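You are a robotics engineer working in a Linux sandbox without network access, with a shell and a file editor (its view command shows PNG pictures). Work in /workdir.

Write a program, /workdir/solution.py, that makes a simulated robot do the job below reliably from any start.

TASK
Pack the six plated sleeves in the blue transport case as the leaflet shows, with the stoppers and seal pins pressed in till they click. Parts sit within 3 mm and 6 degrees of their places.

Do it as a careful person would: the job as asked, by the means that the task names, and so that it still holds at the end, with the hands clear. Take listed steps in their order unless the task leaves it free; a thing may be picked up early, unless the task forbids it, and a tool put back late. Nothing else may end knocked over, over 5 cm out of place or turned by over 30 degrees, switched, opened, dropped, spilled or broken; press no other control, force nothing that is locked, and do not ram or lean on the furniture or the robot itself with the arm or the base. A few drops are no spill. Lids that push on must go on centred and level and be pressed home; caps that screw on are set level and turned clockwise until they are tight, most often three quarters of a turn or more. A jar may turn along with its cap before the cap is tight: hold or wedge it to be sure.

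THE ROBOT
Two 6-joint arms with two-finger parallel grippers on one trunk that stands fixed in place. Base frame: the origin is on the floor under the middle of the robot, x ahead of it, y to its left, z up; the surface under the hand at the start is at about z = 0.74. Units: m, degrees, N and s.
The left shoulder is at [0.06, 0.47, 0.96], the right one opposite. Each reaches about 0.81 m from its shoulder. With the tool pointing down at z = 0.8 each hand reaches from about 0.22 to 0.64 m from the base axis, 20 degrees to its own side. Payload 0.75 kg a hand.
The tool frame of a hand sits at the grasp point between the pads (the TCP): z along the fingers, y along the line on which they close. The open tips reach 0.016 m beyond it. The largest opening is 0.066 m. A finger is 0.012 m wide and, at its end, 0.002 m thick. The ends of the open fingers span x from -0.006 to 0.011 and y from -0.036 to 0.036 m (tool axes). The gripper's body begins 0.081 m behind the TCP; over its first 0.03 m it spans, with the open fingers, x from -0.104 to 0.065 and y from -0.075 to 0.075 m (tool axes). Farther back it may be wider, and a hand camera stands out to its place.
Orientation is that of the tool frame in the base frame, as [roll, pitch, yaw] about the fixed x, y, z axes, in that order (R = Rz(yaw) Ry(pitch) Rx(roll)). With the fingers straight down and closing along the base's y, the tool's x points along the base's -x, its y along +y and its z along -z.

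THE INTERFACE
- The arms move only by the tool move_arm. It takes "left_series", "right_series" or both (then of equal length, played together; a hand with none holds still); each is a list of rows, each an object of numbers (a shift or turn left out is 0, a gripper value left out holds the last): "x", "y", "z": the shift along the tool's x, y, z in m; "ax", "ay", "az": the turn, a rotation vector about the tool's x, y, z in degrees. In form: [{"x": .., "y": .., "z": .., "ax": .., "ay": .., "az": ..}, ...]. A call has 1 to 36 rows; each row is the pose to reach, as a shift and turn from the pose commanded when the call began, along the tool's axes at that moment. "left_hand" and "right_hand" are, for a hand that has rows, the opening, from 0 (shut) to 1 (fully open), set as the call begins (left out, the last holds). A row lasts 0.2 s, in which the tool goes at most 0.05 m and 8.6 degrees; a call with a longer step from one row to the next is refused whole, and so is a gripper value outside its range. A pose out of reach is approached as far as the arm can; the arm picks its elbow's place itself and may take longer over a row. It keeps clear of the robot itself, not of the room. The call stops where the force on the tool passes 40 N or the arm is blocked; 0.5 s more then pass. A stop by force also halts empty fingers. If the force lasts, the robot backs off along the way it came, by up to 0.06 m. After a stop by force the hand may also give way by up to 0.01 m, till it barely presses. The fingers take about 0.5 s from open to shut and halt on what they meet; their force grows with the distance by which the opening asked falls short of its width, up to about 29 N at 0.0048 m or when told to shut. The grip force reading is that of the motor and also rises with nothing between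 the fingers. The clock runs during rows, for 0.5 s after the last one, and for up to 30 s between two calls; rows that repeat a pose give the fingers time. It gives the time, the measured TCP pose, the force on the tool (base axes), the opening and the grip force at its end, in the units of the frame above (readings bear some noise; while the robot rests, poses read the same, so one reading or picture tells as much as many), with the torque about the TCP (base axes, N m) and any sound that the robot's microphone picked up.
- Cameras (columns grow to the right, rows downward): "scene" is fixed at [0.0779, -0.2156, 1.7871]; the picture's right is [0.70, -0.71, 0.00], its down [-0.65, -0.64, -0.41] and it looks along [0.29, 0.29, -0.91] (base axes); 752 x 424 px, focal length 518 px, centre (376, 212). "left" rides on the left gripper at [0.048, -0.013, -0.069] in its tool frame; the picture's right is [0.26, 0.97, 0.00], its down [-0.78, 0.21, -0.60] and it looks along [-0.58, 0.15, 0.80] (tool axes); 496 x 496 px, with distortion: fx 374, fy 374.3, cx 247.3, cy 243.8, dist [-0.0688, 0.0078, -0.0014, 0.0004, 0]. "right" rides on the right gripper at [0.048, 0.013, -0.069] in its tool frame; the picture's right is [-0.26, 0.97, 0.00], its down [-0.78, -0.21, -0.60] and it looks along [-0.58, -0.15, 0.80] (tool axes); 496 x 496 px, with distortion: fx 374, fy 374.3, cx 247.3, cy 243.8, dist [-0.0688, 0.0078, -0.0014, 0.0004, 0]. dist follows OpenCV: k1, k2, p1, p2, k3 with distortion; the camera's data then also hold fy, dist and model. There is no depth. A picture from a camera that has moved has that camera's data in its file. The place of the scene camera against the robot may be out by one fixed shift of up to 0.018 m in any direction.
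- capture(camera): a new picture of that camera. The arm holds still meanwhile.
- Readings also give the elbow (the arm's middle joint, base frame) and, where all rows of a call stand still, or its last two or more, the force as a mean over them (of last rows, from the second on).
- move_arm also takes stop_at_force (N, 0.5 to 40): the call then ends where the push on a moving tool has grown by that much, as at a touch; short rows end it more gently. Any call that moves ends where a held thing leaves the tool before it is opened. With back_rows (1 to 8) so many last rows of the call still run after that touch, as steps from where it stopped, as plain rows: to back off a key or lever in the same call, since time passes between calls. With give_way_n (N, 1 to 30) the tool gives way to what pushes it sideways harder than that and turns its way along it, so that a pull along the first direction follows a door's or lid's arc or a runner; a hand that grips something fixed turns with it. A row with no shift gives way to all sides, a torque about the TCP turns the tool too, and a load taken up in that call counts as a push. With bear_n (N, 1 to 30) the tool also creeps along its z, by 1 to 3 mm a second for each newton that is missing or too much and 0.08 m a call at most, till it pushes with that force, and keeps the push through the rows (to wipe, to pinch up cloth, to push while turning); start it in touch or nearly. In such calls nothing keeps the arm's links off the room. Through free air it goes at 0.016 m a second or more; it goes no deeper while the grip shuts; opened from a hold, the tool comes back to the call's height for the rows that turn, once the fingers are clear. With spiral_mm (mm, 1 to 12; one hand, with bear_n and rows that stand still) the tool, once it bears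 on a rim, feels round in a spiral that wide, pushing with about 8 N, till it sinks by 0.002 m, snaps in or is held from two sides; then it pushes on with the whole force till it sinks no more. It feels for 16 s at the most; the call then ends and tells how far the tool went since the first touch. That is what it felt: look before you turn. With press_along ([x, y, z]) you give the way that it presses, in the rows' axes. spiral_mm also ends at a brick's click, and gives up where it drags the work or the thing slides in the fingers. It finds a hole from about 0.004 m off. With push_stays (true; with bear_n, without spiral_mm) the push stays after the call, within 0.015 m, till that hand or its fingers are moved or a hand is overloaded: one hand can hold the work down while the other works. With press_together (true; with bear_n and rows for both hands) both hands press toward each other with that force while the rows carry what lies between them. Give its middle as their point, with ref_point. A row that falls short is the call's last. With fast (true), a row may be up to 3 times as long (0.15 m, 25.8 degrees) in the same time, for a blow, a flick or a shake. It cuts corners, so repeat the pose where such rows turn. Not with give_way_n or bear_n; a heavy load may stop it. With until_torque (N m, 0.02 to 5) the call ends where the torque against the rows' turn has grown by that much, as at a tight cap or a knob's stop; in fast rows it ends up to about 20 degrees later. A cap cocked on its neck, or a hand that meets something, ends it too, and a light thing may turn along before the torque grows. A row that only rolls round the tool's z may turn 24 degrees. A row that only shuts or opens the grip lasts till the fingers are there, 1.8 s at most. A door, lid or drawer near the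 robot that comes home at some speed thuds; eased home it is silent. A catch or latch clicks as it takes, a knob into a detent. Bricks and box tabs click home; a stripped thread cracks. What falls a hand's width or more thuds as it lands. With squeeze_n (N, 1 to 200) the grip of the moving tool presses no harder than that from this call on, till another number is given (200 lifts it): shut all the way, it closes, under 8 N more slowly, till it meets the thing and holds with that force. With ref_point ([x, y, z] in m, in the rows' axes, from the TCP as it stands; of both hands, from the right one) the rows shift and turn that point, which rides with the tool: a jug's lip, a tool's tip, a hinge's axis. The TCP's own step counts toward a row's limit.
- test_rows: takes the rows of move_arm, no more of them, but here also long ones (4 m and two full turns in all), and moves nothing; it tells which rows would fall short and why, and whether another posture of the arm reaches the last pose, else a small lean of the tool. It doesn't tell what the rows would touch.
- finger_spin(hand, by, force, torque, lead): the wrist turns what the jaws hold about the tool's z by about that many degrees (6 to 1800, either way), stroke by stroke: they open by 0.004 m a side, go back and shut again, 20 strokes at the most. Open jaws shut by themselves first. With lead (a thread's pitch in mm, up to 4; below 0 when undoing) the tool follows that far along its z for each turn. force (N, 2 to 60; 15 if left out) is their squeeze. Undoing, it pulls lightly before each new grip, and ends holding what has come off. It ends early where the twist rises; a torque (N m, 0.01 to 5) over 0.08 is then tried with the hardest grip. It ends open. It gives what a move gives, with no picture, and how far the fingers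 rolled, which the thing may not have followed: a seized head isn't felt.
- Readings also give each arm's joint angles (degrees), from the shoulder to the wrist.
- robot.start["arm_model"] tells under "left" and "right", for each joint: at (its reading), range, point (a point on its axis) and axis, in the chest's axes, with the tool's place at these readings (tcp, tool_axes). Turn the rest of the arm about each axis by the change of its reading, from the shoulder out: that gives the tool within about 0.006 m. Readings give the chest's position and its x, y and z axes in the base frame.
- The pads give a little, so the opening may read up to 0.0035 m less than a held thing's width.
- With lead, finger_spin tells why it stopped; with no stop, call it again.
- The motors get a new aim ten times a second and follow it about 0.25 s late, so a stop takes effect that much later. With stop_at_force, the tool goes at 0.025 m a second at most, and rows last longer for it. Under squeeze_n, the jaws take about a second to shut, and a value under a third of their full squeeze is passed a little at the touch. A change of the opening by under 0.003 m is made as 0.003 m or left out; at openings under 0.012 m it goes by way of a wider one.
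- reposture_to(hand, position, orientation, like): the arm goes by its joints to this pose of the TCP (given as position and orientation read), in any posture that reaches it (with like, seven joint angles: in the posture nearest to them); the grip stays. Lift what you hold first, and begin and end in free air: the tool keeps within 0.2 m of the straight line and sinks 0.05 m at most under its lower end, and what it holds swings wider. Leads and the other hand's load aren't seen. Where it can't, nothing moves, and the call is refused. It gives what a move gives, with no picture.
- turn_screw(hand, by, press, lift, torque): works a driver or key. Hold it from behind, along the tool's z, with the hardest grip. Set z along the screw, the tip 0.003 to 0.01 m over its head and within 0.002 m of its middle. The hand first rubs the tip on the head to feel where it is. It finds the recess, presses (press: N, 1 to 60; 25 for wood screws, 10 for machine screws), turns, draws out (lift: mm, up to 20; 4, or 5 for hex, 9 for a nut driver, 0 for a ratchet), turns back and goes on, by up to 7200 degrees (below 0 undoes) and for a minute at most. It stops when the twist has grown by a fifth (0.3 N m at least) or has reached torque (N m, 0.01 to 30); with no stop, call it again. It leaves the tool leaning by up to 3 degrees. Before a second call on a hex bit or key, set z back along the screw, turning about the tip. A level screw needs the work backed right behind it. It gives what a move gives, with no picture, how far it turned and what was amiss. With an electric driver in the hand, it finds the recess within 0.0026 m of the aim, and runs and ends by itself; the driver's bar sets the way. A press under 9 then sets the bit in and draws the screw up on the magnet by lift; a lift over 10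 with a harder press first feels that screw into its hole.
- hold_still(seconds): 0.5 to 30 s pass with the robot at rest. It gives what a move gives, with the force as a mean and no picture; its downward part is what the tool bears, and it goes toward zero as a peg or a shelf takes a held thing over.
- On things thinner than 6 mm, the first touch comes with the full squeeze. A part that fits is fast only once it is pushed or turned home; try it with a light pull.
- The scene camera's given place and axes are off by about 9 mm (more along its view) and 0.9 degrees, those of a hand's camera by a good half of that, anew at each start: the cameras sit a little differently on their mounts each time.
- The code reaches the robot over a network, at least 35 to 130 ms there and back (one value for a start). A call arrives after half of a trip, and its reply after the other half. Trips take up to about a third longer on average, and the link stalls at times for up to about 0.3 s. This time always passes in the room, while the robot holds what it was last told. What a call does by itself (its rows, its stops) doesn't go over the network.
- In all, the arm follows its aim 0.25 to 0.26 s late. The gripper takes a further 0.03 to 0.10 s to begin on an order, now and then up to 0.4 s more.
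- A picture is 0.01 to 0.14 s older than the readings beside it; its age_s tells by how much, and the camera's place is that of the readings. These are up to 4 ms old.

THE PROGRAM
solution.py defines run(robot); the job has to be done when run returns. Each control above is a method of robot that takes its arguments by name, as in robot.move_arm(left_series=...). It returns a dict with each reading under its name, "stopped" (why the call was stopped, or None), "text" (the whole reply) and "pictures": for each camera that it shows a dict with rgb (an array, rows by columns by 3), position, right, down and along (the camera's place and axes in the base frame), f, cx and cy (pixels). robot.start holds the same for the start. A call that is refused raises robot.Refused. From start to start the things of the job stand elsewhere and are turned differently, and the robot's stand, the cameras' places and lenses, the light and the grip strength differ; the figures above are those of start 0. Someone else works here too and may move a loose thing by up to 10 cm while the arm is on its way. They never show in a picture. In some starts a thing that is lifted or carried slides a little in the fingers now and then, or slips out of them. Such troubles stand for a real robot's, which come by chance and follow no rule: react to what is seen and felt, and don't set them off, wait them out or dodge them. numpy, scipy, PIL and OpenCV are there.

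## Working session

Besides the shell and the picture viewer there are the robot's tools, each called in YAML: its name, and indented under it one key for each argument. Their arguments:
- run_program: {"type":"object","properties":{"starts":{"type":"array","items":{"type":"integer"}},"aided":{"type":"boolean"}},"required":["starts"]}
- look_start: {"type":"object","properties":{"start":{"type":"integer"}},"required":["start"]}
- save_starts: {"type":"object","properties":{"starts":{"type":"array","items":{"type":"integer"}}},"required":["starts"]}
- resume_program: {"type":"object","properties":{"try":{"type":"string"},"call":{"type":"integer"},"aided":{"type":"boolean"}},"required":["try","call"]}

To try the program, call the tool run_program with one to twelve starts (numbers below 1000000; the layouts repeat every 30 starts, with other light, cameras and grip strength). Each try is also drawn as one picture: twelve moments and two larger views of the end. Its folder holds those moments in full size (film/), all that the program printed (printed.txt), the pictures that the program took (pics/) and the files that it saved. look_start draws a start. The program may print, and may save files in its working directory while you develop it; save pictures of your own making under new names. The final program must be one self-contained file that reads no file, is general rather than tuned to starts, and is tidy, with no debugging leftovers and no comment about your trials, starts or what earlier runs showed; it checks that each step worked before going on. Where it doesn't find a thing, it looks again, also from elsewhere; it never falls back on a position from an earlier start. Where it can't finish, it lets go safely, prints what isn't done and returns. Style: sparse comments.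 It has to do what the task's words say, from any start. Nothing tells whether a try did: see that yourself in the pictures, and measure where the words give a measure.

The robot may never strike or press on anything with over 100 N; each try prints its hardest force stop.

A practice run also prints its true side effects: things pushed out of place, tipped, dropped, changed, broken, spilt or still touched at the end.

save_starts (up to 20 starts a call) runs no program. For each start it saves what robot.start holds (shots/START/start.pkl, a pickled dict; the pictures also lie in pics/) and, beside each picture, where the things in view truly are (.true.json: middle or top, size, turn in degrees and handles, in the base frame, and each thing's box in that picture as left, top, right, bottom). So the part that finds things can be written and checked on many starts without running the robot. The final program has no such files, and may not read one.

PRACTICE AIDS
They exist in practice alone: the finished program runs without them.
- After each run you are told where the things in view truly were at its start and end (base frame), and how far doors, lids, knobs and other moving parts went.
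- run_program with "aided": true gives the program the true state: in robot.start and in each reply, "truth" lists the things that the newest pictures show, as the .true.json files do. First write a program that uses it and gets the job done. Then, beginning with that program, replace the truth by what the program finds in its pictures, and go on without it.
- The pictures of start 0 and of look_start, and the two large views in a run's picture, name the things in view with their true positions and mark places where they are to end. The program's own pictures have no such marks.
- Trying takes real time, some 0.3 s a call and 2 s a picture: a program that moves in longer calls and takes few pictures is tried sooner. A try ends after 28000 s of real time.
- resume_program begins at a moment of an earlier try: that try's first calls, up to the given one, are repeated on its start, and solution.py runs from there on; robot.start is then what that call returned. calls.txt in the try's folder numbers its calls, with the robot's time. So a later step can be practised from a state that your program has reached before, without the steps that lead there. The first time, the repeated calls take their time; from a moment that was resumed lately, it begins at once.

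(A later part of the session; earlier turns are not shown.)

```bash
cd /workdir && cat src/e_space.py src/f_scene.py src/g_plan.py
```

```text
# ---------------------------------------------------------------- free space

MARGINS = np.array([1.5, 4, 8, 15]) * MM
CELL, ORIGIN, CELLS = 0.0015, np.array([0.0, -0.8]), (660, 1070)


def wire(solid, step):
    """Points along the edges of a solid with eight corners, ordered as box gives them."""
    pairs = [(i, i | bit) for i in range(8) for bit in (1, 2, 4) if not i & bit]
    return np.vstack([np.linspace(solid[i], solid[j], int(norm(solid[i] - solid[j]) / step) + 2) for i, j in pairs])


BLADE = wire(np.vstack([box((-1.6, 9), (0, 1.9), (16,)), box((-22, 21), (5.7, 26.2), (-41,))]), 4.5) * MM
KNUCKLE = wire(box((-27, 31), (6, 28), (-62, -43)), 15) * MM
BODY = np.vstack([wire(box((-37, 41), 77, (-98, -68)), 20), wire(box((41, 66), 25, (-100, -70)), 25),
                  wire(box((-120, -37), 26, (-150, -92)), 28), wire(box(28, 28, (-230, -100)), 45)]) * MM


def hand_points(width):
    finger = np.vstack([BLADE, KNUCKLE]) + [0, width / 2, 0]
    return np.vstack(mirrored(finger, 1)), BODY


@functools.cache
def skin(shape, step=0.008):
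    """Points that outline a shape closely enough for collision and sight tests."""
    points = []
    for solid in shape.solids + shape.plain:
        low, high = solid.min(0), solid.max(0)
        inside = np.array(grid(*[np.linspace(a, b, int((b - a) / 0.02) + 3)[1:-1] for a, b in zip(low[:2], high)], low[2:3])).T
        points += [wire(solid, step) if len(solid) == 8 else solid, inside]
    points = np.vstack(points)
    return points[np.unique(np.round(points / step * 1.5), axis=0, return_index=True)[1]]


class Terrain:
    """Height maps of the parts, grown by each of the margins."""

    def __init__(self, parts):
        self.maps = np.full((len(MARGINS),) + CELLS, TABLE + 0.0012, np.float32)
        for part in parts:
            if part.patches is None or not np.array_equal(part.patches[0], part.pose):
                part.patches = part.pose.copy(), list(self.patches(part))
            for window, heights in part.patches[1]:
                self.maps[window] = np.maximum(self.maps[window], heights)

    @staticmethod
    def patches(part):
        for solid, planes in zip(part.shape.solids + part.shape.plain, part.shape.planes):
            corners, planes = apply(part.pose, solid), planes @ inv(part.pose)
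            low, high = (np.clip((c[:2] - ORIGIN) / CELL, 0, CELLS).astype(int)
                         for c in (corners.min(0) - 0.022, corners.max(0) + 0.022))
            x, y = (ORIGIN[k] + CELL * np.arange(low[k], high[k], dtype=np.float32) for k in (0, 1))
            top = np.zeros((len(MARGINS), len(x), len(y)), np.float32) + corners[:, 2].max() + MARGINS[:, None, None]
            bottom = np.zeros_like(top)
            for a, b, c, d in planes:
                z = (MARGINS[:, None, None] - a * x[:, None] - b * y - d) / (c if abs(c) > 1e-4 else 1e-4)
                top, bottom = (np.minimum(top, z), bottom) if c > -1e-4 else (top, np.maximum(bottom, z))
            yield np.s_[:, low[0]:high[0], low[1]:high[1]], np.where(top > bottom, top, 0)

    def room(self, poses, points):
        """For each pose, how many of the margins its points keep."""
        rooms, points = np.zeros(len(poses), int), np.c_[points, np.ones(len(points))].T.astype(np.float32)
        for k in range(0, len(poses), 200):
            x, y, z = (shift(*-ORIGIN) @ poses[k:k + 200])[:, :3].astype(np.float32).swapaxes(0, 1) @ points
            i, j = (np.clip(c / CELL + 0.5, 0, n - 1).astype(int) for c, n in zip((x, y), CELLS))
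            rooms[k:k + 200] = (z > self.maps.reshape(len(MARGINS), -1).take(i * CELLS[1] + j, 1)).all(-1).sum(0)
        return rooms

    def hand_room(self, poses, width):
        fingers, body = hand_points(width)
        room = self.room(poses, body)
        room = np.where(room > 2, room, 0)
        room[room > 0] = np.minimum(room[room > 0], self.room(poses[room > 0], fingers))
        return room


# ---------------------------------------------------------------- knowing the table

ON_TABLE = spread((10, 10, 0.6), (0.25, 0.25, 15))
UNSEEN = Part(Shape('anything', None, [box((100, 990), 790, (0, 110)), box((670, 990), 790, (0, 280))]), on_table(0, 0))
STAND = Part(Shape('stand', None, [box((0, 205), 790, (0, 85)), *mirrored(box((0, 140), (300, 640), (0, 125)), 1),
                                   *mirrored(box((0, 125), (405, 535), (0, 260)), 1)]), on_table(0, 0))
WANTED = {HOOD: 1, RACK: 1, BLOCK: 1, SLEEVE: 6, STOPPER: 6, PIN: 2}


class Scene:
    """Where things are, and how to move the hands among them."""

    def __init__(self, robot):
        self.robot = robot
        self.arms = [Arm(robot, 'left'), Arm(robot, 'right')]
        self.parts, self.case = [UNSEEN], None
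        self.sightings, self.places = [], []

    def all(self, shape):
        return [part for part in self.parts if part.shape is shape]

    def others(self, *parts):
        return [part for part in self.parts if part not in parts and part is not UNSEEN]

    def terrain(self, *without):
        gone = [*without, *(arm.load for arm in self.arms if arm.load)]
        return Terrain([STAND] + [part for part in self.parts if part not in gone and part.holder not in gone])

    def route(self, arm, T, terrain):
        """Joint angles up, across and down to a pose, no higher than is needed."""
        here = arm.tool()
        points = np.vstack(hand_points(arm.width) + ((apply(arm.grasp, skin(arm.load.shape)),) if arm.load else ()))
        for lift in (0, 0.01, 0.02, 0.035, 0.05, 0.07, 0.1, 0.13, 0.17, 0.22, 0.28):
            top = max(here[2, 3], T[2, 3]) + lift
            up, down = (arm.within_reach(shift(z=np.linspace(0, top - P[2, 3], int((top - P[2, 3]) / 0.015) + 2)) @ P)
                        for P in (here, T))
            span = max(abs(down[-1] - up[-1]) / [3, 3, 4, 6, 6, 7])
            across = up[-1] + np.outer(ease(int(span) + 1), down[-1] - up[-1])
            swept = arm.tool(np.linspace(up[-1], down[-1], 3 * int(span) + 2))
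            safe = norm((T - here)[:2, 3]) < 0.09 or apply(swept, points)[..., 2].min() > TABLE + 0.066
            if safe and terrain.room(swept, points).min() == len(MARGINS):
                break
        return [*(up[1:] if top - here[2, 3] > MM else []), *across, *(down[-2::-1] if top - T[2, 3] > MM else [])]

    def travel(self, arm, T, width=None):
        for other in self.arms:
            if other is not arm and not other.parked:
                self.park(other)
        arm.parked = False
        for _ in range(3):
            if arm.follow(self.route(arm, T, self.terrain()), learn=arm.in_step, width=width):
                return arm.in_step or arm.sync()
        raise Trouble(f'the {arm.side} arm is blocked')

    def park(self, arm):
        T = shift(*arm.shoulder[:2], 1.0) @ turn('z', -5 * arm.sign) @ shift(0.25) @ aim(0, 0)
        if arm.follow(self.route(arm, T, self.terrain()), learn=arm.in_step) and not arm.in_step:
            arm.sync()
        arm.parked = True

    def see(self, arm, of_fingers=False):
        view = View(arm, self.robot.capture(camera=arm.side)['pictures'][arm.side], of_fingers)
        if arm.load:
            arm.load.pose = arm.tool(view.q) @ arm.grasp
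        return view

    def vantages(self, arm, part, turns, distances, width, where=None):
        """Reachable, free tool poses that show a part: poses, shares in sight and distances."""
        points = apply(part.pose if where is None else where, skin(part.shape))
        points = points[::len(points) // 60 + 1]
        k, d, up, side = grid(range(len(turns)), distances, (-0.05, -0.25, -0.42), (-0.2, 0, 0.2))
        ray = np.c_[side, up, np.ones(len(up))]
        aimed = apply(arm.mount, ray / norm(ray, axis=1, keepdims=True) * d[:, None])
        T = shift(*points.mean(0)) @ pose(turns[k, :3, :3]) @ shift(*-aimed.T)
        keep = arm.slack(arm.joints(T)) > 3
        keep[keep] = self.terrain().hand_room(T[keep], width) == len(MARGINS)
        if arm.load and keep.any():
            keep[keep] = self.terrain().room(T[keep], apply(arm.grasp, skin(arm.load.shape))) == len(MARGINS)
        T, d = T[keep], d[keep]
        local = apply(inv(T), points).reshape(-1, 3)
        C = apply(inv(arm.mount), local)
        shown = (abs(C[:, :2]).max(1) < 0.62 * C[:, 2])
        screens = [Part(Shape('fingers', 'black', [s / MM for s in finger_solids(width)]), np.eye(4))]
        for screen in screens + ([Part(arm.load.shape, arm.grasp)] if arm.load else []):
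            shown[shown] = ~blocks(screen, arm.mount[:3, 3], local[shown], 0.001)
        shown = shown.reshape(len(T), len(points))
        best = np.argsort(d - shown.mean(1))[:max(40, len(turns))]
        for i in best:
            for other in self.others(part, arm.load):
                if other.holder is not part:
                    shown[i] &= ~blocks(other, apply(T[i] @ arm.mount, np.zeros(3)), points, 0)
        return T[best], shown[best].mean(1), d[best]

    def facing(self, arm, point):
        return np.degrees(np.arctan2(*(point - arm.shoulder)[1::-1]))

    def tour(self, arm, part, count, distances):
        """Views of a part from postures that differ as much as they can."""
        azimuth, tilt, lean, roll = grid((-30, 0, 30), (-15, 0, 15, 30, 45), (-10, 10), (-80, -40, 0, 40, 80, 130, -130))
        turns = aim(self.facing(arm, part.centre) + azimuth, tilt) @ turn('x', lean) @ turn('z', roll)
        T, shares, _ = self.vantages(arm, part, turns, distances, OPENING)
        T = T[shares >= 0.8 * shares.max(initial=0)]
        q, chosen = arm.joints(T) * [3, 2, 1.5, 1, 1.5, 0.8], [0]
        for _ in range(min(count, len(T)) - 1):
            chosen.append(norm(q[:, None] - q[chosen], axis=2).min(1).argmax())
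        for i in sorted(chosen[:len(T)], key=lambda i: q[i, 5]):
            self.travel(arm, T[i])
            yield self.see(arm)

    def overview(self, swing=0):
        views = []
        for arm in self.arms:
            for azimuth, r in ((10, 0.25), (-20, 0.25), (-48, 0.25), (-72, 0.3), (-55, 0.47), (-30, 0.45), (-5, 0.45)):
                self.travel(arm, shift(*arm.shoulder[:2], 1.0) @ turn('z', arm.sign * azimuth + swing / 3) @ shift(r) @ aim(swing, 0), OPENING)
                views.append(self.see(arm))
        return views

    def learn_hands(self):
        for arm in self.arms:
            self.park(arm)
        for arm in self.arms:
            views = []
            for azimuth, width in ((-20, OPENING), (-5, 0.03), (10, 0.008), (-40, 0.045), (-60, OPENING)):
                self.travel(arm, shift(*arm.shoulder[:2], 0.95) @ turn('z', arm.sign * azimuth) @ shift(0.28) @ aim(0, -10), width)
                views.append((self.see(arm, of_fingers=True), arm.width))
            if not arm.woods or not find_mount(arm, views):
                raise Trouble(f'the {arm.side} camera shows no table or no fingers')

    def sight_case(self, view, where, rough=False):
        """Adds a sighting of the case, if the view gives a good one."""
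        others = self.others(self.case)
        if rough:
            signed = (view.score('blue', view.image) * view.free)[::2, ::2].astype(np.float32)
            uv = view.pixels(apply(view.from_world @ where, CASE.solids[0].mean(0)))
            guess = view.guess(CASE, pose(where[:3, :3]), uv, view.paint(CASE.solids, view.from_world @ where, 2).sum(), signed)
            where = guess[1] if guess else where
        fit = Fit(CASE, where, [view], others, where, spread(15, 4), (20, 10, 5, 3, 3), spread(0, 0))
        if fit.hits > 70 and fit.share > 0.7:
            self.sightings.append(sighting(view, fit, len(self.places) - 1))
            return fit

    def recalibrate(self):
        self.places = calibrate(self.arms, self.sightings, self.places)[0]
        self.case.pose = on_table(*self.places[-1])

    def learn_arms(self):
        def verify(view, where):
            fit = Fit(CASE, where, [view], [], where, spread((20, 20, 12), (3, 3, 10)), (20, 10, 5, 3))
            return fit if fit.hits > 90 and fit.share > 0.7 and abs(fit.pose[2, 3] - TABLE) < 0.04 else None

        for swing in (0, 30, -30):
            views = self.overview(swing)
            self.case = next(search(CASE, views, [], verify), None)
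            if self.case:
                break
        else:
            raise Trouble('the case is nowhere to be seen')
        self.places = [[*self.case.pose[:2, 3], yaw_of(self.case.pose)]]
        self.case.pose = on_table(*self.places[0])
        for arm in self.arms[::-1]:
            for view in self.tour(arm, self.case, 12, (0.24, 0.28, 0.33)):
                if self.sight_case(view, self.case.pose, rough=True) and len(self.sightings) % 4 == 0:
                    self.recalibrate()
            if sum(s[0] is arm for s in self.sightings) < 5:
                raise Trouble(f'the {arm.side} camera does not make out the case')
        self.recalibrate()
        for view in views:
            view.update()
            self.sight_case(view, self.case.pose)
        self.recalibrate()
        for view in views:
            view.update()
        return views

    def find_leaflet(self, views):
        x, y = grid(np.arange(0.5, 0.9, 0.004), np.arange(-0.7, 0.7, 0.004))
        total, count = 0, 0.5
        for view in views:
            uv = view.pixels(apply(view.from_world, np.c_[x, y, np.full(len(x), TABLE)])).reshape(100, -1, 2)
            seen = view.shows(uv)
            total, count = total + seen * view.score('white', sample(view.image, np.clip(uv, 0, 999))), count + seen
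        white, best = (total / count).astype(np.float32), (0,)
        for yaw in range(-30, 31):
            u, v, _ = apply(turn('z', -yaw), np.c_[np.array(grid(range(-40, 41), range(-62, 63))).T * 4, np.zeros(81 * 125)]).T
            template = np.where((0 < u) & (abs(v) < 210), 1, -1) * (abs(u) < 24) * (abs(v) < 245)
            match = cv2.filter2D(white, -1, template.reshape(81, 125).astype(np.float32), borderType=cv2.BORDER_CONSTANT)[:75]
            best = max(best, (match.max(), x[match.argmax()], y[match.argmax()], yaw))
        return [Part(LEAFLET, on_table(*best[1:]))] if best[0] > 500 else []

    def settled_fit(self, shape, where, views, others, doubt=ON_TABLE):
        centre = apply(where, shape.centre)
        views = [v for v in views if norm(v.pose[:3, 3] - centre) < 0.6 and
                 v.shows(v.pixels(apply(v.from_world @ where, shape.corners))).any()]
        views = sorted(views, key=lambda v: norm(v.pose[:3, 3] - centre))[:6]
        return Fit(shape, where, views, others, shift(*centre), doubt) if views else None

    def discover(self, shape, views):
        def verify(_, where):
            fit = self.settled_fit(shape, where, views, self.others())
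            return fit if fit and fit.hits >= 16 and fit.share > 0.55 else None

        for part in search(shape, views, self.others(), verify):
            if all(norm(part.centre - other.centre) > 0.012 for other in self.all(shape)):
                self.parts.append(part)

    def find_dividers(self, views):
        for rack in self.all(RACK):
            options = []
            for yaw in (0, 180):
                fits = [(shape, self.settled_fit(shape, rack.pose @ turn('z', yaw) @ shift(0, y, 0.008), views, self.others(),
                                                 spread((3, 3, 0.5), (1.5, 1.5, 1))))
                        for shape, y in ((LONG, 0.035), (SHORT, 0), (SHORT, -0.035))]
                options.append([(shape, fit) for shape, fit in fits if fit and fit.hits > 15])
            best = max(options, key=lambda fits: sum(fit.hits - 0.5 * fit.sought for _, fit in fits))
            self.parts += [Part(shape, fit.pose) for shape, fit in best]

    def survey(self):
        self.learn_hands()
        views = self.learn_arms()
        self.parts += [self.case] + self.find_leaflet(views)
        for swing in (30, -30, None):
            for shape, number in WANTED.items():
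                if len(self.all(shape)) < number:
                    self.discover(shape, views)
            if swing is None or all(len(self.all(shape)) >= number for shape, number in WANTED.items()):
                break
            views += self.overview(swing)
        self.find_dividers(views)
        self.parts.remove(UNSEEN)


# ---------------------------------------------------------------- grasps and moves

TIP = np.array([3.7, 0, 16]) * MM
FLOOR, PLUGGED = 0.004, 0.048
CARRY = 3.5
DIVIDERS = LONG, SHORT
ORDER = LONG, SHORT, SLEEVE, STOPPER, HOOD, PIN


class Grips:
    """Ways to hold a shape: tool poses in its frame, their costs, and the turns that leave it the same."""

    def __init__(self, ways, spins, width, opening, rise):
        x, y, z, azimuth, tilt, self.cost = np.array(ways, float).T
        self.poses = shift(x * MM, y * MM, z * MM) @ aim(azimuth, tilt) @ shift(*-TIP)
        self.spins, self.round = turn('z', np.array(spins, float)), len(spins) > 2
        self.width, self.loose, self.opening, self.rise = np.array([width, width + 10, opening, rise]) * MM


def sine(degrees):
    return abs(np.sin(np.radians(degrees)))


def steepness(tilt):
    return (tilt / 40) ** 2 + 0.3 * (tilt < 0)


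TILTS, ROUND = np.arange(-55, 61, 5), range(0, 360, 10)
GRIPS = {
    CASE: Grips([(x, -45, 29, 0, t, steepness(t) / 2 + abs(x) / 30) for x in (-45, 0, 45) for t in TILTS if t * x > -1500 and t * x < 2100] +
                [(-67.5, y, 29, 90, t, steepness(t) / 2 + 1.5) for y in (-22, 22) for t in TILTS if -800 < t * y < 1100] +
                [(x, -45, 29, 180, t, steepness(t) / 2 + abs(x) / 30) for x in (-45, 0, 45) for t in TILTS if t * x < 1500 and t * x > -2100] +
                [(-67.5, y, 29, -90, t, steepness(t) / 2 + 1.5) for y in (-22, 22) for t in TILTS if -1100 < t * y < 800],
                (0, 180), 3, 20, 30),
    LONG: Grips([(x, 0, 24, 0, t, steepness(t) + c) for x, c in ((0, 0), (-11, 0), (-34, 0.5), (-44, 1.2), (11, 0.3)) for t in TILTS],
                (0, 180), 3, 18, 50),
    SHORT: Grips([(x, 0, 24, 0, t, steepness(t) + c) for x, c in ((-14, 0), (-20, 0.1), (14, 0.6), (20, 0.7)) for t in TILTS],
                 (0, 180), 3, 18, 50),
    SLEEVE: Grips([(0, 0, 50, 0, t, steepness(t)) for t in TILTS], ROUND, 34, 50, 70),
    STOPPER: Grips([(0, 0, 15 + 4 * sine(t), 0, t, steepness(t)) for t in TILTS], ROUND, 13.4, 30, 30),
    HOOD: Grips([(x, 0, 69 + 4 * sine(t), 0, t, steepness(t) + abs(x) / 15) for x in (0, -18) for t in TILTS], (0, 180), 16, 36, 65),
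    PIN: Grips([(1.5 * np.sin(np.radians(t)), 0, 24, 0, t, abs(abs(t) - 40) / 30 + 0.3 * (t < 0)) for t in range(-140, 141, 5)],
               ROUND, 17.3, 32, 30),
}


class Move:
    """One arm takes a part with a grasp and puts it at a pose: a goal, or a spot on the way."""

    def __init__(self, arm, part, choice, target, goal, cost):
        self.arm, self.part, self.choice, self.target, self.goal, self.cost = arm, part, choice, target, goal, cost
        self.grasp = GRIPS[part.shape].spins[choice[1]] @ GRIPS[part.shape].poses[choice[0]]


def strain(arm, T, width, rise, terrain):
    """How awkward each tool pose is; infinite if it is out of reach or in collision."""
    cost = np.full(T.shape[:-2], np.inf)
    ok = T[..., 2, 2] < -0.45
    q = arm.joints(T[ok])
    reached = (arm.slack(q) > 2) & (arm.slack(arm.joints(shift(z=rise) @ T[ok])) > 0)
    ok[ok], q = reached, q[reached]
    cost[ok] = (np.array([np.inf, 1.5, 0.5, 0.15, 0])[terrain.hand_room(T[ok], width)]
                + (np.maximum(78 - q[:, 2], 0) / 24) ** 2 + (np.maximum(q[:, 1] - 52, 0) / 12) ** 2
                + (np.maximum(32 - q[:, 4], 0) / 14) ** 2 + (q[:, 3] / 70) ** 2 + (q[:, 5] / 150) ** 2)
    return cost


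def holds(arm, shape, states, terrain, width):
    """For each pose of a shape and each grasp: the least cost, and the spin that gives it."""
    grips = GRIPS[shape]
    T = np.asarray(states)[:, None, None] @ grips.spins @ grips.poses[:, None]
    level = abs(T[..., 2, 1]) < 0.12
    cost = np.full(level.shape, np.inf)
    cost[level] = strain(arm, T[level], width, grips.rise, terrain)
    return cost.min(2), cost.argmin(2)


def free_spots(shape, terrain, number, keep_off=None):
    """Resting poses with room around them, spread over the middle of the table."""
    x, y, k = grid(np.arange(0.28, 0.6, 0.02), np.arange(-0.4, 0.41, 0.02), range(len(shape.rests)))
    order = np.argsort(np.hypot(x - 0.38, y / 2) + np.random.default_rng(0).uniform(0, 0.15, len(x)))[:3000]
    T = on_table(x[order], y[order]) @ np.array(shape.rests)[k[order]]
    for ground in (terrain, keep_off) if keep_off else (terrain,):
        T = T[ground.room(shift(z=0.002) @ T, skin(shape)) == len(MARGINS)]
    return list(T[:number])


def plan(arms, part, goals, terrain, relays=True):
    """The first move of the cheapest way to bring a part to one of the goals."""
    shape, grips = part.shape, GRIPS[part.shape]
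    arms = [arm for arm in arms if arm.load in (None, part)]
    chance, best = np.random.default_rng(part.failures), None
    for number in (0, 60) if relays and shape not in DIVIDERS else (0,):
        states = [part.pose, *goals, *(free_spots(shape, terrain, number) if number else [])]
        ends = slice(1, len(goals) + 1)
        tables = [holds(arm, shape, states, terrain, grips.opening) for arm in arms]
        for arm, (cost, spin) in zip(arms, tables):
            cost[ends], spin[ends] = holds(arm, shape, goals, terrain, grips.loose)
            cost += chance.uniform(0, 0.4 * min(part.failures, 4), cost.shape)
            if any(other.load for other in arms):
                cost[0] = np.inf
            if arm.load:
                cost[0, arm.choice[0]], spin[0] = 0, arm.choice[1]
        queue, done = [(0, 0, ())], set()
        while queue:
            total, i, first = heapq.heappop(queue)
            if 0 < i <= len(goals):
                a, g, j = first
                taken, put = tables[a][1][[0, j], g]
                best = Move(arms[a], part, (g, taken), states[j] @ grips.spins[put] @ inv(grips.spins[taken]),
                            j - 1 if j <= len(goals) else None, total)
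                break
            if i in done:
                continue
            done.add(i)
            for a, (cost, _) in enumerate(tables):
                legs = cost[i] + cost + grips.cost + CARRY
                for j in np.flatnonzero(np.isfinite(legs.min(1))):
                    heapq.heappush(queue, (total + legs[j].min(), j, first or (a, legs[j].argmin(), j)))
        if best and best.cost < 2 * CARRY + 1:
            break
    return best


def seats(shape):
    """Where the parts of a shape belong, in the frame of the case."""
    cells = [shift(x, y, FLOOR) for x in (-0.045, 0, 0.045) for y in (-0.0225, 0.0225)]
    return {LONG: [shift(z=FLOOR)], SHORT: [shift(x, 0, FLOOR) @ turn('z', 90) for x in (-0.0225, 0.0225)],
            SLEEVE: cells, STOPPER: [cell @ shift(z=PLUGGED) for cell in cells], HOOD: [shift(z=0.02)],
            PIN: [shift(x, 0, 0.0087) for x in (-0.097, 0.097)]}[shape]
```

```bash
cd /workdir && cat src/h_work.py src/i_job.py src/dev.py src/e10.py; cat st.sh rv.py ed.py
```

```text
# ---------------------------------------------------------------- handling parts

IN_HAND = spread((1.5, 0.4, 1.5), (1.5, 4, 1.5))
ENTRY = {SLEEVE: 0.036, STOPPER: 0.0105, HOOD: 0.058, PIN: 0.015}


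def slid(part, where):
    """The pose of a part with the place and heading of a measured pose."""
    moved = where @ inv(part.pose)
    return shift(*apply(moved, part.centre)[:2]) @ turn('z', yaw_of(moved)) @ shift(*-part.centre[:2]) @ part.pose


class Handler(Scene):
    """Takes parts up and puts them down, by sight."""

    def measure(self, part, view, where=None, mm=4):
        where = part.pose if where is None else where
        spun = 0.01 if GRIPS[part.shape].round and lean_of(where) < 20 else 3
        lean = 1.2 if part.shape in DIVIDERS else 0.4
        fit = Fit(part.shape, where, [view], self.others(part), shift(*apply(where, part.shape.centre)),
                  spread((mm, mm, 1.5), (lean, lean, spun)), (24, 12, 6, 3, 3)[mm < 4:], spread(0, 0))
        dbg('   measure', view.n, part.shape.name, fit.hits, fit.sought, pr(twist(fit.change)), 'sd', np.sqrt(np.diag(fit.doubt))[:3] * 1e3)
        return fit

    def locate(self, part, view):
        """The pose of a part as this view has it, so that the arm's errors there cancel."""
        if view is None:
            return part.pose
        fit = self.measure(part, view)
        if fit.sought > 24 and fit.share < 0.35:
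            raise Lost(part)
        if fit.hits < 20 or fit.share < 0.5:
            return part.pose
        part.pose = slid(part, fit.pose)
        return fit.pose

    def check_grasp(self, arm, view):
        part, frame = arm.load, arm.tool() @ shift(*TIP)
        same, near, far = (Fit(part.shape, part.pose, [view], self.others(part), frame, IN_HAND * scale, reaches, spread(0, 0))
                           for scale, reaches in ((0.05, (4, 3)), (1, (16, 8, 4, 3)), (9, (40, 24, 12, 6, 3))))
        best = same
        for fit in (near, far):
            if fit.hits - 0.3 * fit.sought > best.hits - 0.3 * best.sought + 0.08 * best.sought + 2:
                best = fit
        dbg('   in hand', view.n, part.shape.name, [(f.hits, f.sought) for f in (same, near, far)], pr(twist(best.change)), 'w', arm.width)
        if best.hits > 20:
            arm.grasp, part.pose = inv(arm.tool()) @ best.pose, best.pose

    def look_at(self, arm, part, near, width=None):
        """Goes to where a part shows well, with the hand turned much as at a given pose."""
        tilt, azimuth = grid((0, -12, -24, 12), (0, -20, 20))
        turns = turn('z', azimuth) @ near @ turn('y', -tilt)
        T, shares, d = self.vantages(arm, part, turns, 0.13 + part.shape.radius * np.array([0.6, 1.2]), width or arm.width)
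        if not len(T):
            return None
        away = np.degrees(norm(untwist(inv(T) @ near)[:, 3:], axis=1))
        self.travel(arm, T[np.argmax(shares - d - away / 150)], width)
        return self.see(arm)

    def take(self, move):
        arm, part, grips = move.arm, move.part, GRIPS[move.part.shape]
        self.locate(part, self.look_at(arm, part, part.pose @ move.grasp, grips.opening))
        above = apply(part.pose, part.shape.corners)[:, 2].max() - apply(part.pose @ move.grasp, TIP)[2] + 0.016
        self.travel(arm, shift(z=above) @ part.pose @ move.grasp, grips.opening)
        T = self.locate(part, self.see(arm)) @ move.grasp
        arm.settle(shift(z=above - 0.007) @ T, TIP, (1.2, 1.2, 2.5), 1.2, 4)
        arm.line(shift(z=0.001) @ T, 0.006)
        if arm.height(T, TIP) > 0.007:
            raise Lost(part)
        arm.settle(T, TIP, (0.8, 0.8, 1), 1, 5)
        arm.grip(0)
        dbg('   gripped', arm.width, pr(inv(T @ shift(*TIP)) @ arm.tool() @ shift(*TIP)), 'q', arm.q)
        if abs(arm.width - grips.width) > 0.004 or arm.width < SHUT:
            arm.grip(grips.opening)
            raise Lost(part)
        # The pads centre the part between them and square it up; the rest of the offset stays.
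        offset = untwist(shift(*-TIP) @ inv(arm.tool()) @ T @ shift(*TIP)) * [1, 0, 1, 0, 1, 0]
        arm.grasp = shift(*TIP) @ twist(offset) @ shift(*-TIP) @ inv(move.grasp)
        arm.load, arm.choice, part.holder = part, move.choice, None
        arm.line(shift(z=0.03) @ arm.tool(), 0.006)
        self.check_grasp(arm, self.see(arm))

    def line_up(self, move, offset, by_sight=True):
        """Holds the load at an offset from its target; gives the target as this arm sees it."""
        arm, target = move.arm, move.target
        seat, planned = inv(self.case.pose) @ target, target @ move.grasp
        self.travel(arm, target @ offset @ inv(arm.grasp))
        for _ in range(3):
            view = self.see(arm)
            self.check_grasp(arm, view)
            if by_sight:
                target = self.locate(self.case, view) @ seat
            if GRIPS[move.part.shape].round:
                target = target @ turn('z', yaw_of(inv(target) @ planned @ arm.grasp))
            off = untwist(inv(target @ offset) @ arm.load.pose)
            dbg('   off', pr(twist(off)))
            if norm(off[:2]) < 0.003 and norm(off[3:]) < 0.04:
                break
            self.hold_at(arm, target @ offset, tries=3)
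        return target

    @staticmethod
    def hold_at(arm, where, **options):
        arm.settle(where @ inv(arm.grasp), arm.grasp[:3, 3], **options)

    @staticmethod
    def bring(arm, where, **options):
        arm.line(where @ inv(arm.grasp), 0.005, **options)
        dbg('    bring', pr(inv(where) @ arm.tool() @ arm.grasp), 'Fz', arm.force[2])

    @staticmethod
    def lower(arm, where):
        return arm.lower(where @ inv(arm.grasp), arm.grasp[:3, 3])

    @staticmethod
    def release(arm, holder=None):
        part, arm.load = arm.load, None
        part.holder = holder
        part.pose = arm.tool() @ arm.grasp
        arm.grip(GRIPS[part.shape].loose)
        arm.line(shift(z=0.035) @ arm.tool(), 0.006, learn=False)

    def set_down(self, move):
        arm = move.arm
        target = self.line_up(move, inv(move.target) @ shift(z=0.016) @ move.target, by_sight=False)
        self.bring(arm, shift(z=0.005) @ target)
        self.hold_at(arm, shift(z=0.004) @ target, mm=(1.5, 1.5, 2), degrees=1.2, tries=4)
        left = self.lower(arm, target)
        if left > 0.005 + 0.1 * move.part.shape.radius:
            raise Trouble(f'something lies under the {move.part.shape.name}')
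        if left > 0.003:
            self.bring(arm, target, learn=False)
        self.release(arm)
        move.part.pose = target

    def slot_in(self, move):
        """A divider goes in with one corner first, which then feels for the wall."""
        arm, half = move.arm, move.part.shape.corners[:, 0].max()
        side = -np.sign((move.target @ inv(arm.grasp) @ arm.mount - move.target)[:3, 3] @ move.target[:3, 0])

        def leaning(inward, z, rise=0.007):
            return shift(side * (half - inward), 0, z) @ turn('y', side * np.degrees(rise / 2 / half)) @ shift(-side * half)

        target = self.line_up(move, leaning(0.0025, 0.048))
        self.hold_at(arm, target @ leaning(0.0025, 0.04), degrees=0.6)
        self.bring(arm, target @ leaning(0.0025, 0.0335), wiggle=False)
        self.bring(arm, target @ leaning(-0.0015, 0.033), learn=False, wiggle=False)
        self.bring(arm, target @ leaning(-0.002, 0.031, 0), learn=False, wiggle=False)
        if self.lower(arm, target @ leaning(-0.0015, -0.001, 0)) > 0.004:
            raise Trouble(f'the {move.part.shape.name} does not slide in')

    def stand_in(self, move):
        arm = move.arm
        target = self.line_up(move, shift(z=ENTRY[SLEEVE] + 0.013))
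        self.hold_at(arm, shift(z=ENTRY[SLEEVE] + 0.005) @ target, mm=(0.8, 0.8, 2))
        if self.lower(arm, shift(z=ENTRY[SLEEVE] - 0.006) @ target) > 0.003:
            raise Trouble('the sleeve does not enter its cell')
        self.bring(arm, shift(z=0.005) @ target)
        if arm.height(target @ inv(arm.grasp), arm.grasp[:3, 3]) > 0.011:
            raise Trouble('something lies in the cell')
        self.hold_at(arm, shift(z=0.002) @ target)

    def press_in(self, move):
        arm, shape = move.arm, move.part.shape
        target = self.line_up(move, shift(z=ENTRY[shape] + 0.013))
        self.hold_at(arm, shift(z=ENTRY[shape] + 0.003) @ target)
        if self.lower(arm, shift(z=0.002) @ target) > ENTRY[shape] - 0.0075:
            raise Trouble(f'the {shape.name} does not enter its hole')
        if not arm.press(arm.grasp[:3, 3]):
            raise Trouble(f'the {shape.name} does not click')
        if shape is STOPPER:
            self.centre(arm)

    def centre(self, arm):
        """Lifts a sleeve a little by its stopper and sets it in the middle of its cell."""
        view = self.see(arm)
        self.check_grasp(arm, view)
        case, held = self.locate(self.case, view), arm.load.pose
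        seat = min((case @ seat for seat in seats(STOPPER)), key=lambda seat: norm((seat - held)[:3, 3]))
        dbg('   centre', (held - seat)[:3, 3] * 1e3)
        if norm((held - seat)[:2, 3]) > 0.0009:
            target = shift(*seat[:2, 3], held[2, 3]) @ turn('z', yaw_of(held))
            self.bring(arm, shift(z=0.004) @ target, learn=False)
            self.hold_at(arm, shift(z=0.002) @ target)

    def cover(self, move):
        arm = move.arm
        target = self.line_up(move, shift(z=ENTRY[HOOD] + 0.013), by_sight=False)
        self.hold_at(arm, shift(z=ENTRY[HOOD] + 0.004) @ target, mm=(1, 1, 2))
        if self.lower(arm, shift(z=0.027) @ target) < 0.004:
            self.see(arm)
            self.hold_at(arm, shift(z=0.025) @ target, degrees=(0.6, 0.6, 0.35))
            if self.lower(arm, shift(z=-0.001) @ target) < 0.005:
                return
        raise Trouble('the hood does not slide on')


# ---------------------------------------------------------------- the job

class Packer(Handler):
    def packed(self, shape):
        return [part for part in self.all(shape) if part.holder]

    def loose(self, shape):
        return [part for part in self.all(shape) if not part.holder]

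    def open_seats(self, shape):
        places = [part.place for part in self.packed(shape)]
        wanted = [shift(z=PLUGGED) @ part.place for part in self.packed(SLEEVE)] if shape is STOPPER else seats(shape)
        return [seat for seat in wanted if all(norm((seat - place)[:2, 3]) > 0.015 for place in places)]

    def seek(self, shape, point):
        """Looks for a part near a point, then all over the table."""
        area = Part(Shape('area', None, [box(100, 100, (0, 30))]), on_table(*point[:2]))
        arm = min(self.arms, key=lambda arm: norm(arm.shoulder - point))
        known = len(self.all(shape))
        for swing in (None, 0, 30):
            self.discover(shape, list(self.tour(arm, area, 3, (0.28, 0.33))) if swing is None else self.overview(swing))
            if len(self.all(shape)) > known:
                dbg('   found', shape.name, self.parts[-1].centre, 'moved', (self.parts[-1].centre - point) * 1e3, lean_of(self.parts[-1].pose))
                return
        raise SystemError(f'the {shape.name} is nowhere to be seen')

    def workload(self, where, without=()):
        """How awkward the rest of the job is with the case at a pose."""
        case = Part(CASE, where)
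        inside, total = [case], 0
        for k, shape in enumerate(ORDER):
            around = [part for part in self.others(self.case, *without, *(arm.load for arm in self.arms))
                      if not part.holder and part.shape not in ORDER[:k + 1]]
            terrain, grips = Terrain([STAND] + around + inside), GRIPS[shape]
            goals = [where @ seat for seat in seats(shape)]
            if len(self.packed(shape)) < len(goals):
                costs = np.array([holds(arm, shape, goals, terrain, grips.loose)[0] + grips.cost for arm in self.arms])
                if shape in DIVIDERS:
                    picks = np.array([holds(arm, shape, [part.pose for part in self.loose(shape)], terrain, grips.opening)[0]
                                      for arm in self.arms]).max(1, keepdims=True)
                    costs += picks if np.isfinite(picks).any() else 0
                total += costs.min((0, 2)).max() * (2 if shape in (STOPPER, PIN) else 1)
            if total == np.inf:
                break
            inside += [Part(shape, goal) for goal in goals]
        return total

    def better_place(self):
        """A pose of the case that is worth the move, and the small parts that are in its way."""
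        best, limit = None, self.workload(self.case.pose) - 1.5 * CARRY
        dbg('  workload', limit + 1.5 * CARRY)
        if limit < 6:
            return None
        x, y, yaw = grid(np.arange(0.4, 0.55, 0.015), np.arange(-0.18, 0.19, 0.02), range(30, 151, 15))
        T, points = on_table(x, y, yaw, 0.002), skin(CASE, 0.012)
        small = [part for shape in (SLEEVE, STOPPER, PIN) for part in self.loose(shape)]
        keep = self.terrain(self.case, *small).room(T, points) > 2
        T, x, y, yaw = T[keep], x[keep], y[keep], yaw[keep]
        hit = np.array([Terrain([part]).room(T, points) < 3 for part in small]).T
        rank = 1.3 * CARRY * hit.sum(1) + ((x - 0.4) / 0.06) ** 2 + (y / 0.12) ** 2 + ((yaw - 90) / 50) ** 2
        for i in np.argsort(rank)[:30]:
            blocking, where = [part for part, h in zip(small, hit[i]) if h], shift(z=-0.002) @ T[i]
            cost = 1.3 * CARRY * len(blocking) + (y[i] / 0.12) ** 2
            if cost + 5 < limit:
                cost += self.workload(where, blocking)
                if cost < limit and plan(self.arms, self.case, [where], self.terrain(self.case, *blocking)):
                    best, limit = (where, blocking), cost
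        dbg('  better', best and (best[0][:2, 3], yaw_of(best[0]), [p.shape.name for p in best[1]]), limit)
        return best

    def carry(self, part, goals):
        """Brings a part to one of some spots on the table."""
        while True:
            move = plan(self.arms, part, goals, self.terrain(part))
            if move is None:
                raise Trouble(f'no way to move the {part.shape.name}')
            if not move.arm.load:
                self.take(move)
                continue
            self.set_down(move)
            if move.goal is not None:
                return

    def make_room(self):
        found = self.better_place()
        if found:
            where, blocking = found
            zone = Terrain([Part(Shape('zone', None, [box(135, 75, (0, 50))]), where)])
            for part in blocking:
                self.carry(part, free_spots(part.shape, self.terrain(part), 40, zone))
            self.carry(self.case, [where])
            arm = next(arm for arm in self.arms if not arm.parked)
            self.locate(self.case, self.look_at(arm, self.case, arm.tool()))

    def inspect(self, part, view):
        """Measures where a part has come to sit in the case."""
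        case = self.locate(self.case, view)
        part.place = shift(*part.place[:2, 3], seats(part.shape)[0][2, 3]) @ turn('z', yaw_of(part.place))
        fit = self.measure(part, view, case @ part.place)
        if fit.sought > 24 and fit.share < 0.35:
            raise Lost(part)
        if fit.hits > 20 and fit.share > 0.5:
            seen = inv(case) @ fit.pose
            dbg('   SEAT', pr(seen))
            part.place = shift(*seen[:2, 3], part.place[2, 3]) @ turn('z', yaw_of(seen))
        for sleeve in self.packed(SLEEVE) if part.shape is STOPPER else ():
            if norm((sleeve.place - part.place)[:2, 3]) < 0.015:
                sleeve.place = shift(z=-PLUGGED) @ part.place

    def advance(self, shape):
        """Takes up the next part of a shape, or puts the one in hand where it goes."""
        goals = [self.case.pose @ seat for seat in self.open_seats(shape)]
        held = [arm.load for arm in self.arms if arm.load]
        if held and held[0].shape is not shape:
            return self.carry(held[0], free_spots(held[0].shape, self.terrain(), 40))
        moves = [plan(self.arms, part, goals, self.terrain(part)) for part in held or self.loose(shape)]
        move = min((move for move in moves if move), key=lambda move: move.cost, default=None)
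        if move is None:
            raise SystemError(f'no way to pack the {shape.name}')
        dbg('  ', move.arm.side, move.part.centre, 'goal', move.goal, 'cost %.1f' % move.cost, 'grasp', pr(move.grasp @ shift(*TIP))[:3], 'tilt %.0f' % (180 - lean_of(move.grasp)))
        try:
            if not held:
                if shape is HOOD and move.goal is not None:
                    self.travel(move.arm, shift(z=ENTRY[HOOD]) @ move.target @ move.grasp, OPENING)
                    self.locate(self.case, self.see(move.arm))
                self.take(move)
            elif move.goal is None:
                self.set_down(move)
            else:
                {LONG: self.slot_in, SHORT: self.slot_in, SLEEVE: self.stand_in, STOPPER: self.press_in,
                 HOOD: self.cover, PIN: self.press_in}[shape](move)
                self.release(move.arm, self.case)
                self.inspect(move.part, self.see(move.arm))
                truth(self, shape.name)
        except Trouble:
            move.part.failures += 1
            raise

    def recover(self, trouble):
        dbg('TROUBLE', self.robot.n, trouble)
        for arm in self.arms:
            if not arm.parked:
                if not arm.load:
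                    arm.grip(max(arm.width, 0.013))
                arm.line(shift(z=0.04) @ arm.tool(), 0.006, learn=False)
        if isinstance(trouble, Lost):
            part = trouble.part
            self.parts.remove(part)
            mark(self, 'lost')
            self.seek(part.shape, part.centre)
            if part is self.case:
                part.pose = self.parts.pop().pose
                self.parts.append(part)

    def pack(self):
        troubles, room_made = [], False
        while True:
            shape = next((shape for shape in ORDER if len(self.packed(shape)) < len(seats(shape))), None)
            if shape is None:
                return
            mark(self, shape.name)
            try:
                if troubles:
                    self.recover(troubles.pop())
                elif not room_made and not any(arm.load for arm in self.arms):
                    self.make_room()
                    room_made = True
                else:
                    self.advance(shape)
            except Trouble as trouble:
                troubles.append(trouble)
                self.case.failures += 1
                if self.case.failures > 8:
                    raise SystemError('too many troubles')

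import builtins, pickle, time, traceback, io, base64
def dbg(*a):
    with open('out.txt','a') as f: builtins.print(*a,file=f)
np.set_printoptions(precision=2,suppress=True,linewidth=220)
SHAPES={s.name:s for s in(CASE,LONG,SHORT,SLEEVE,STOPPER,HOOD,PIN,RACK,BLOCK,LEAFLET)}
class Recorder:
    def __init__(s,r,n=0): s.r=r; s.start=r.start; s.Refused=r.Refused; s.log=[('start',{},r.start,'')]; s.tag=''; s.n=n; s.marks={}; s.shots=[]; s.t0=time.time()
    def __getattr__(s,n):
        def f(**k):
            x=getattr(s.r,n)(**k); s.n+=1; s.log.append((n,k,small(x),s.n)); s.now=x.get('time_s') or vars(s).get('now')
            if n=='move_arm':
                odd=[l for l in x['text'].split('\n') if 'reach' in l or not l.startswith(('left','right','chest','time_s','stop'))]
                if x['stopped'] or odd: dbg('   [call %d]'%s.n,x['stopped'],str(odd)[:300])
            return x
        return f
def small(x):
    x=dict(x); x['pictures']={c:dict(p,rgb=cv2.imencode('.jpg',p['rgb'],[1,97,cv2.IMWRITE_JPEG_SAMPLING_FACTOR,cv2.IMWRITE_JPEG_SAMPLING_FACTOR_444])[1]) for c,p in (x.get('pictures') or {}).items()}
    return x
def freeze(o):
    def conv(x):
        if isinstance(x,Shape): return ('S',x.name)
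        if isinstance(x,Recorder): return ('R',)
        if isinstance(x,(Part,Arm)):
            k=id(x)
            if k not in table: table[k]=None; table[k]=(type(x).__name__,{a:conv(None if a=='patches' else b) for a,b in vars(x).items()})
            return ('O',k)
        if isinstance(x,np.ndarray): return ('A',x.tolist())
        if isinstance(x,(list,tuple)): return ('L',[conv(y) for y in x])
        if isinstance(x,dict): return ('D',[(conv(a),conv(b)) for a,b in x.items()])
        return ('V',x.item() if isinstance(x,np.generic) else x)
    table={}; return conv(dict(vars(o))),table
def thaw(data,robot):
    top,table=data; made={}
    def conv(x):
        t=x[0]
        if t=='S': return SHAPES[x[1]]
        if t=='R': return robot
        if t=='O':
            if x[1] not in made:
                c,d=table[x[1]]; made[x[1]]=o=object.__new__(globals()[c]); o.__dict__.update({a:conv(b) for a,b in d.items()})
            return made[x[1]]
        if t=='A': return np.array(x[1])
        if t=='L': return [conv(y) for y in x[1]]
        if t=='D': return {conv(a):conv(b) for a,b in x[1]}
        return x[1]
    o=object.__new__(Packer); o.__dict__.update(conv(top)); return o
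def mark(S,text=''):
    S.robot.marks[S.robot.n]=freeze(S); dbg('== call',S.robot.n,'t',vars(S.robot).get('now'),'real %.0f'%(time.time()-S.robot.t0),text)
_see=Scene.see
def see(S,arm,*a,**k):
    v=_see(S,arm,*a,**k); v.n=S.robot.n
    S.robot.shots.append((S.robot.n,arm.side,freeze(S)) if UNSEEN not in S.parts else (S.robot.n,arm.side,None)); return v
Scene.see=see
def truth(S,*names):
    T=S.robot.capture(camera='scene').get('truth') or []
    T=T['things'] if isinstance(T,dict) else T
    c=[t for t in T if 'case' in t['name']]
    for t in T:
        if c and any(n in t['name'] for n in names):
            d=apply(turn('z',-c[0]['yaw']),np.array(t['centre'])-c[0]['centre'])*1e3
            if abs(d[:2]).max()<130: dbg('   TRUE',t['name'],d,t['yaw']-c[0]['yaw'],t['foot_top_z'])
def run(robot):
    r=Recorder(robot,RESUME[0] if RESUME else 0)
    try:
        if RESUME: S=thaw(pickle.loads(base64.b64decode(RESUME[1])),r)
        else: S=Packer(r)
        main(S)
    except Exception:
        dbg(traceback.format_exc()); builtins.print(traceback.format_exc().splitlines()[-1])
    finally:
def describe(S):
    for a in S.arms:
        c=a.calibration; d=untwist(a.mount)
        dbg(a.side,'off',c[:6],'mount',d[:3]*1e3,np.degrees(d[3:]),'n',sum(s[0] is a for s in S.sightings))
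    dbg('  '.join('%s(%.0f %.0f %.0f y%.0f)'%(p.shape.name,*p.centre*1e3,yaw_of(p.pose)) for p in S.parts))
def pr(T): x=untwist(T); return np.r_[x[:3]*1e3,np.degrees(x[3:])].round(1)
def main(S):
    if not RESUME: S.survey(); describe(S)
    S.pack()
    for a in S.arms: S.park(a)
    mark(S,'end')
#!/usr/bin/env python3
import sys,glob,re,itertools
for d in sorted(glob.glob('/workdir/runs/%03d_*'%int(sys.argv[1])),key=lambda d:int(d.split('start')[1])):
    L=open(d+'/out.txt').read().split('\n'); print('--',d.split('/')[-1],'snaps',sum('heard: snap' in l for l in L),[l[:22] for l in L if l.startswith('end')])
    L=[l.strip()[:120] for l in L if re.search(r'TROUBLE|found|left the tool|passed its|blocked|better|thud|^[A-Za-z]*Error|PRINT|AUDIT',l)]
    for k,g in itertools.groupby(L,lambda l:re.sub(r'TROUBLE \d+','',l)):
        g=list(g); print('  ',g[0],'x%d'%len(g) if len(g)>1 else '')
# rv.py run cols scale call...  : overlay of believed state on the pictures
from devtools import *
import glob,sys
exec('\n'.join(open(f).read() for f in sorted(glob.glob('/workdir/src/[a-z]_*.py'))+['/workdir/src/dev.py']))
Scene.see=_see
def dbg(*a): print(*a)
_runs={}
def rundir(run):
    a,*b=str(run).split('_'); return glob.glob('/workdir/runs/%03d_*%s'%(int(a),'start'+b[0] if b else ''))[0]
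def getrun(run):
    if run not in _runs:
        _runs.clear(); _runs[run]=pickle.load(open(rundir(run)+'/log.pkl','rb'))
    return _runs[run]
def shot(run,n):
    D=getrun(run); _,side,st=[s for s in D['shots'] if s[0]==n][0]
    S=thaw(st,None); arm=S.arms[side=='right']; x=[l for l in D['log'] if l[3]==n][0][2]
    p=dict(x['pictures'][side])
    if p['rgb'].ndim<3: p['rgb']=cv2.imdecode(p['rgb'],1)
    v=View(arm,p); v.n=n; return S,arm,v
def draw(run,n,scale=1,raw=False):
    S,arm,v=shot(run,n)
    P=[p for p in S.others() if p.shape is not LEAFLET and apply(v.from_world,p.centre)[2]>0 and norm(p.centre-v.pose[:3,3])<.45]
    im=canvas(v,scale) if raw else overlay(v,P,scale); cv2.putText(im,str(n),(5,20),0,.7,(0,255,0),2); return im
if __name__=='__main__':
    run,cols,scale=sys.argv[1],int(sys.argv[2]),float(sys.argv[3])
    sheet([draw(run,abs(int(n)),1,int(n)<0) for n in sys.argv[4:]],cols,'v/a.png',scale)
def sub(p,*pairs):
    s=open(p).read()
    for a,b in pairs:
        assert a in s,(p,a); s=s.replace(a,b)
    open(p,'w').write(s)
```

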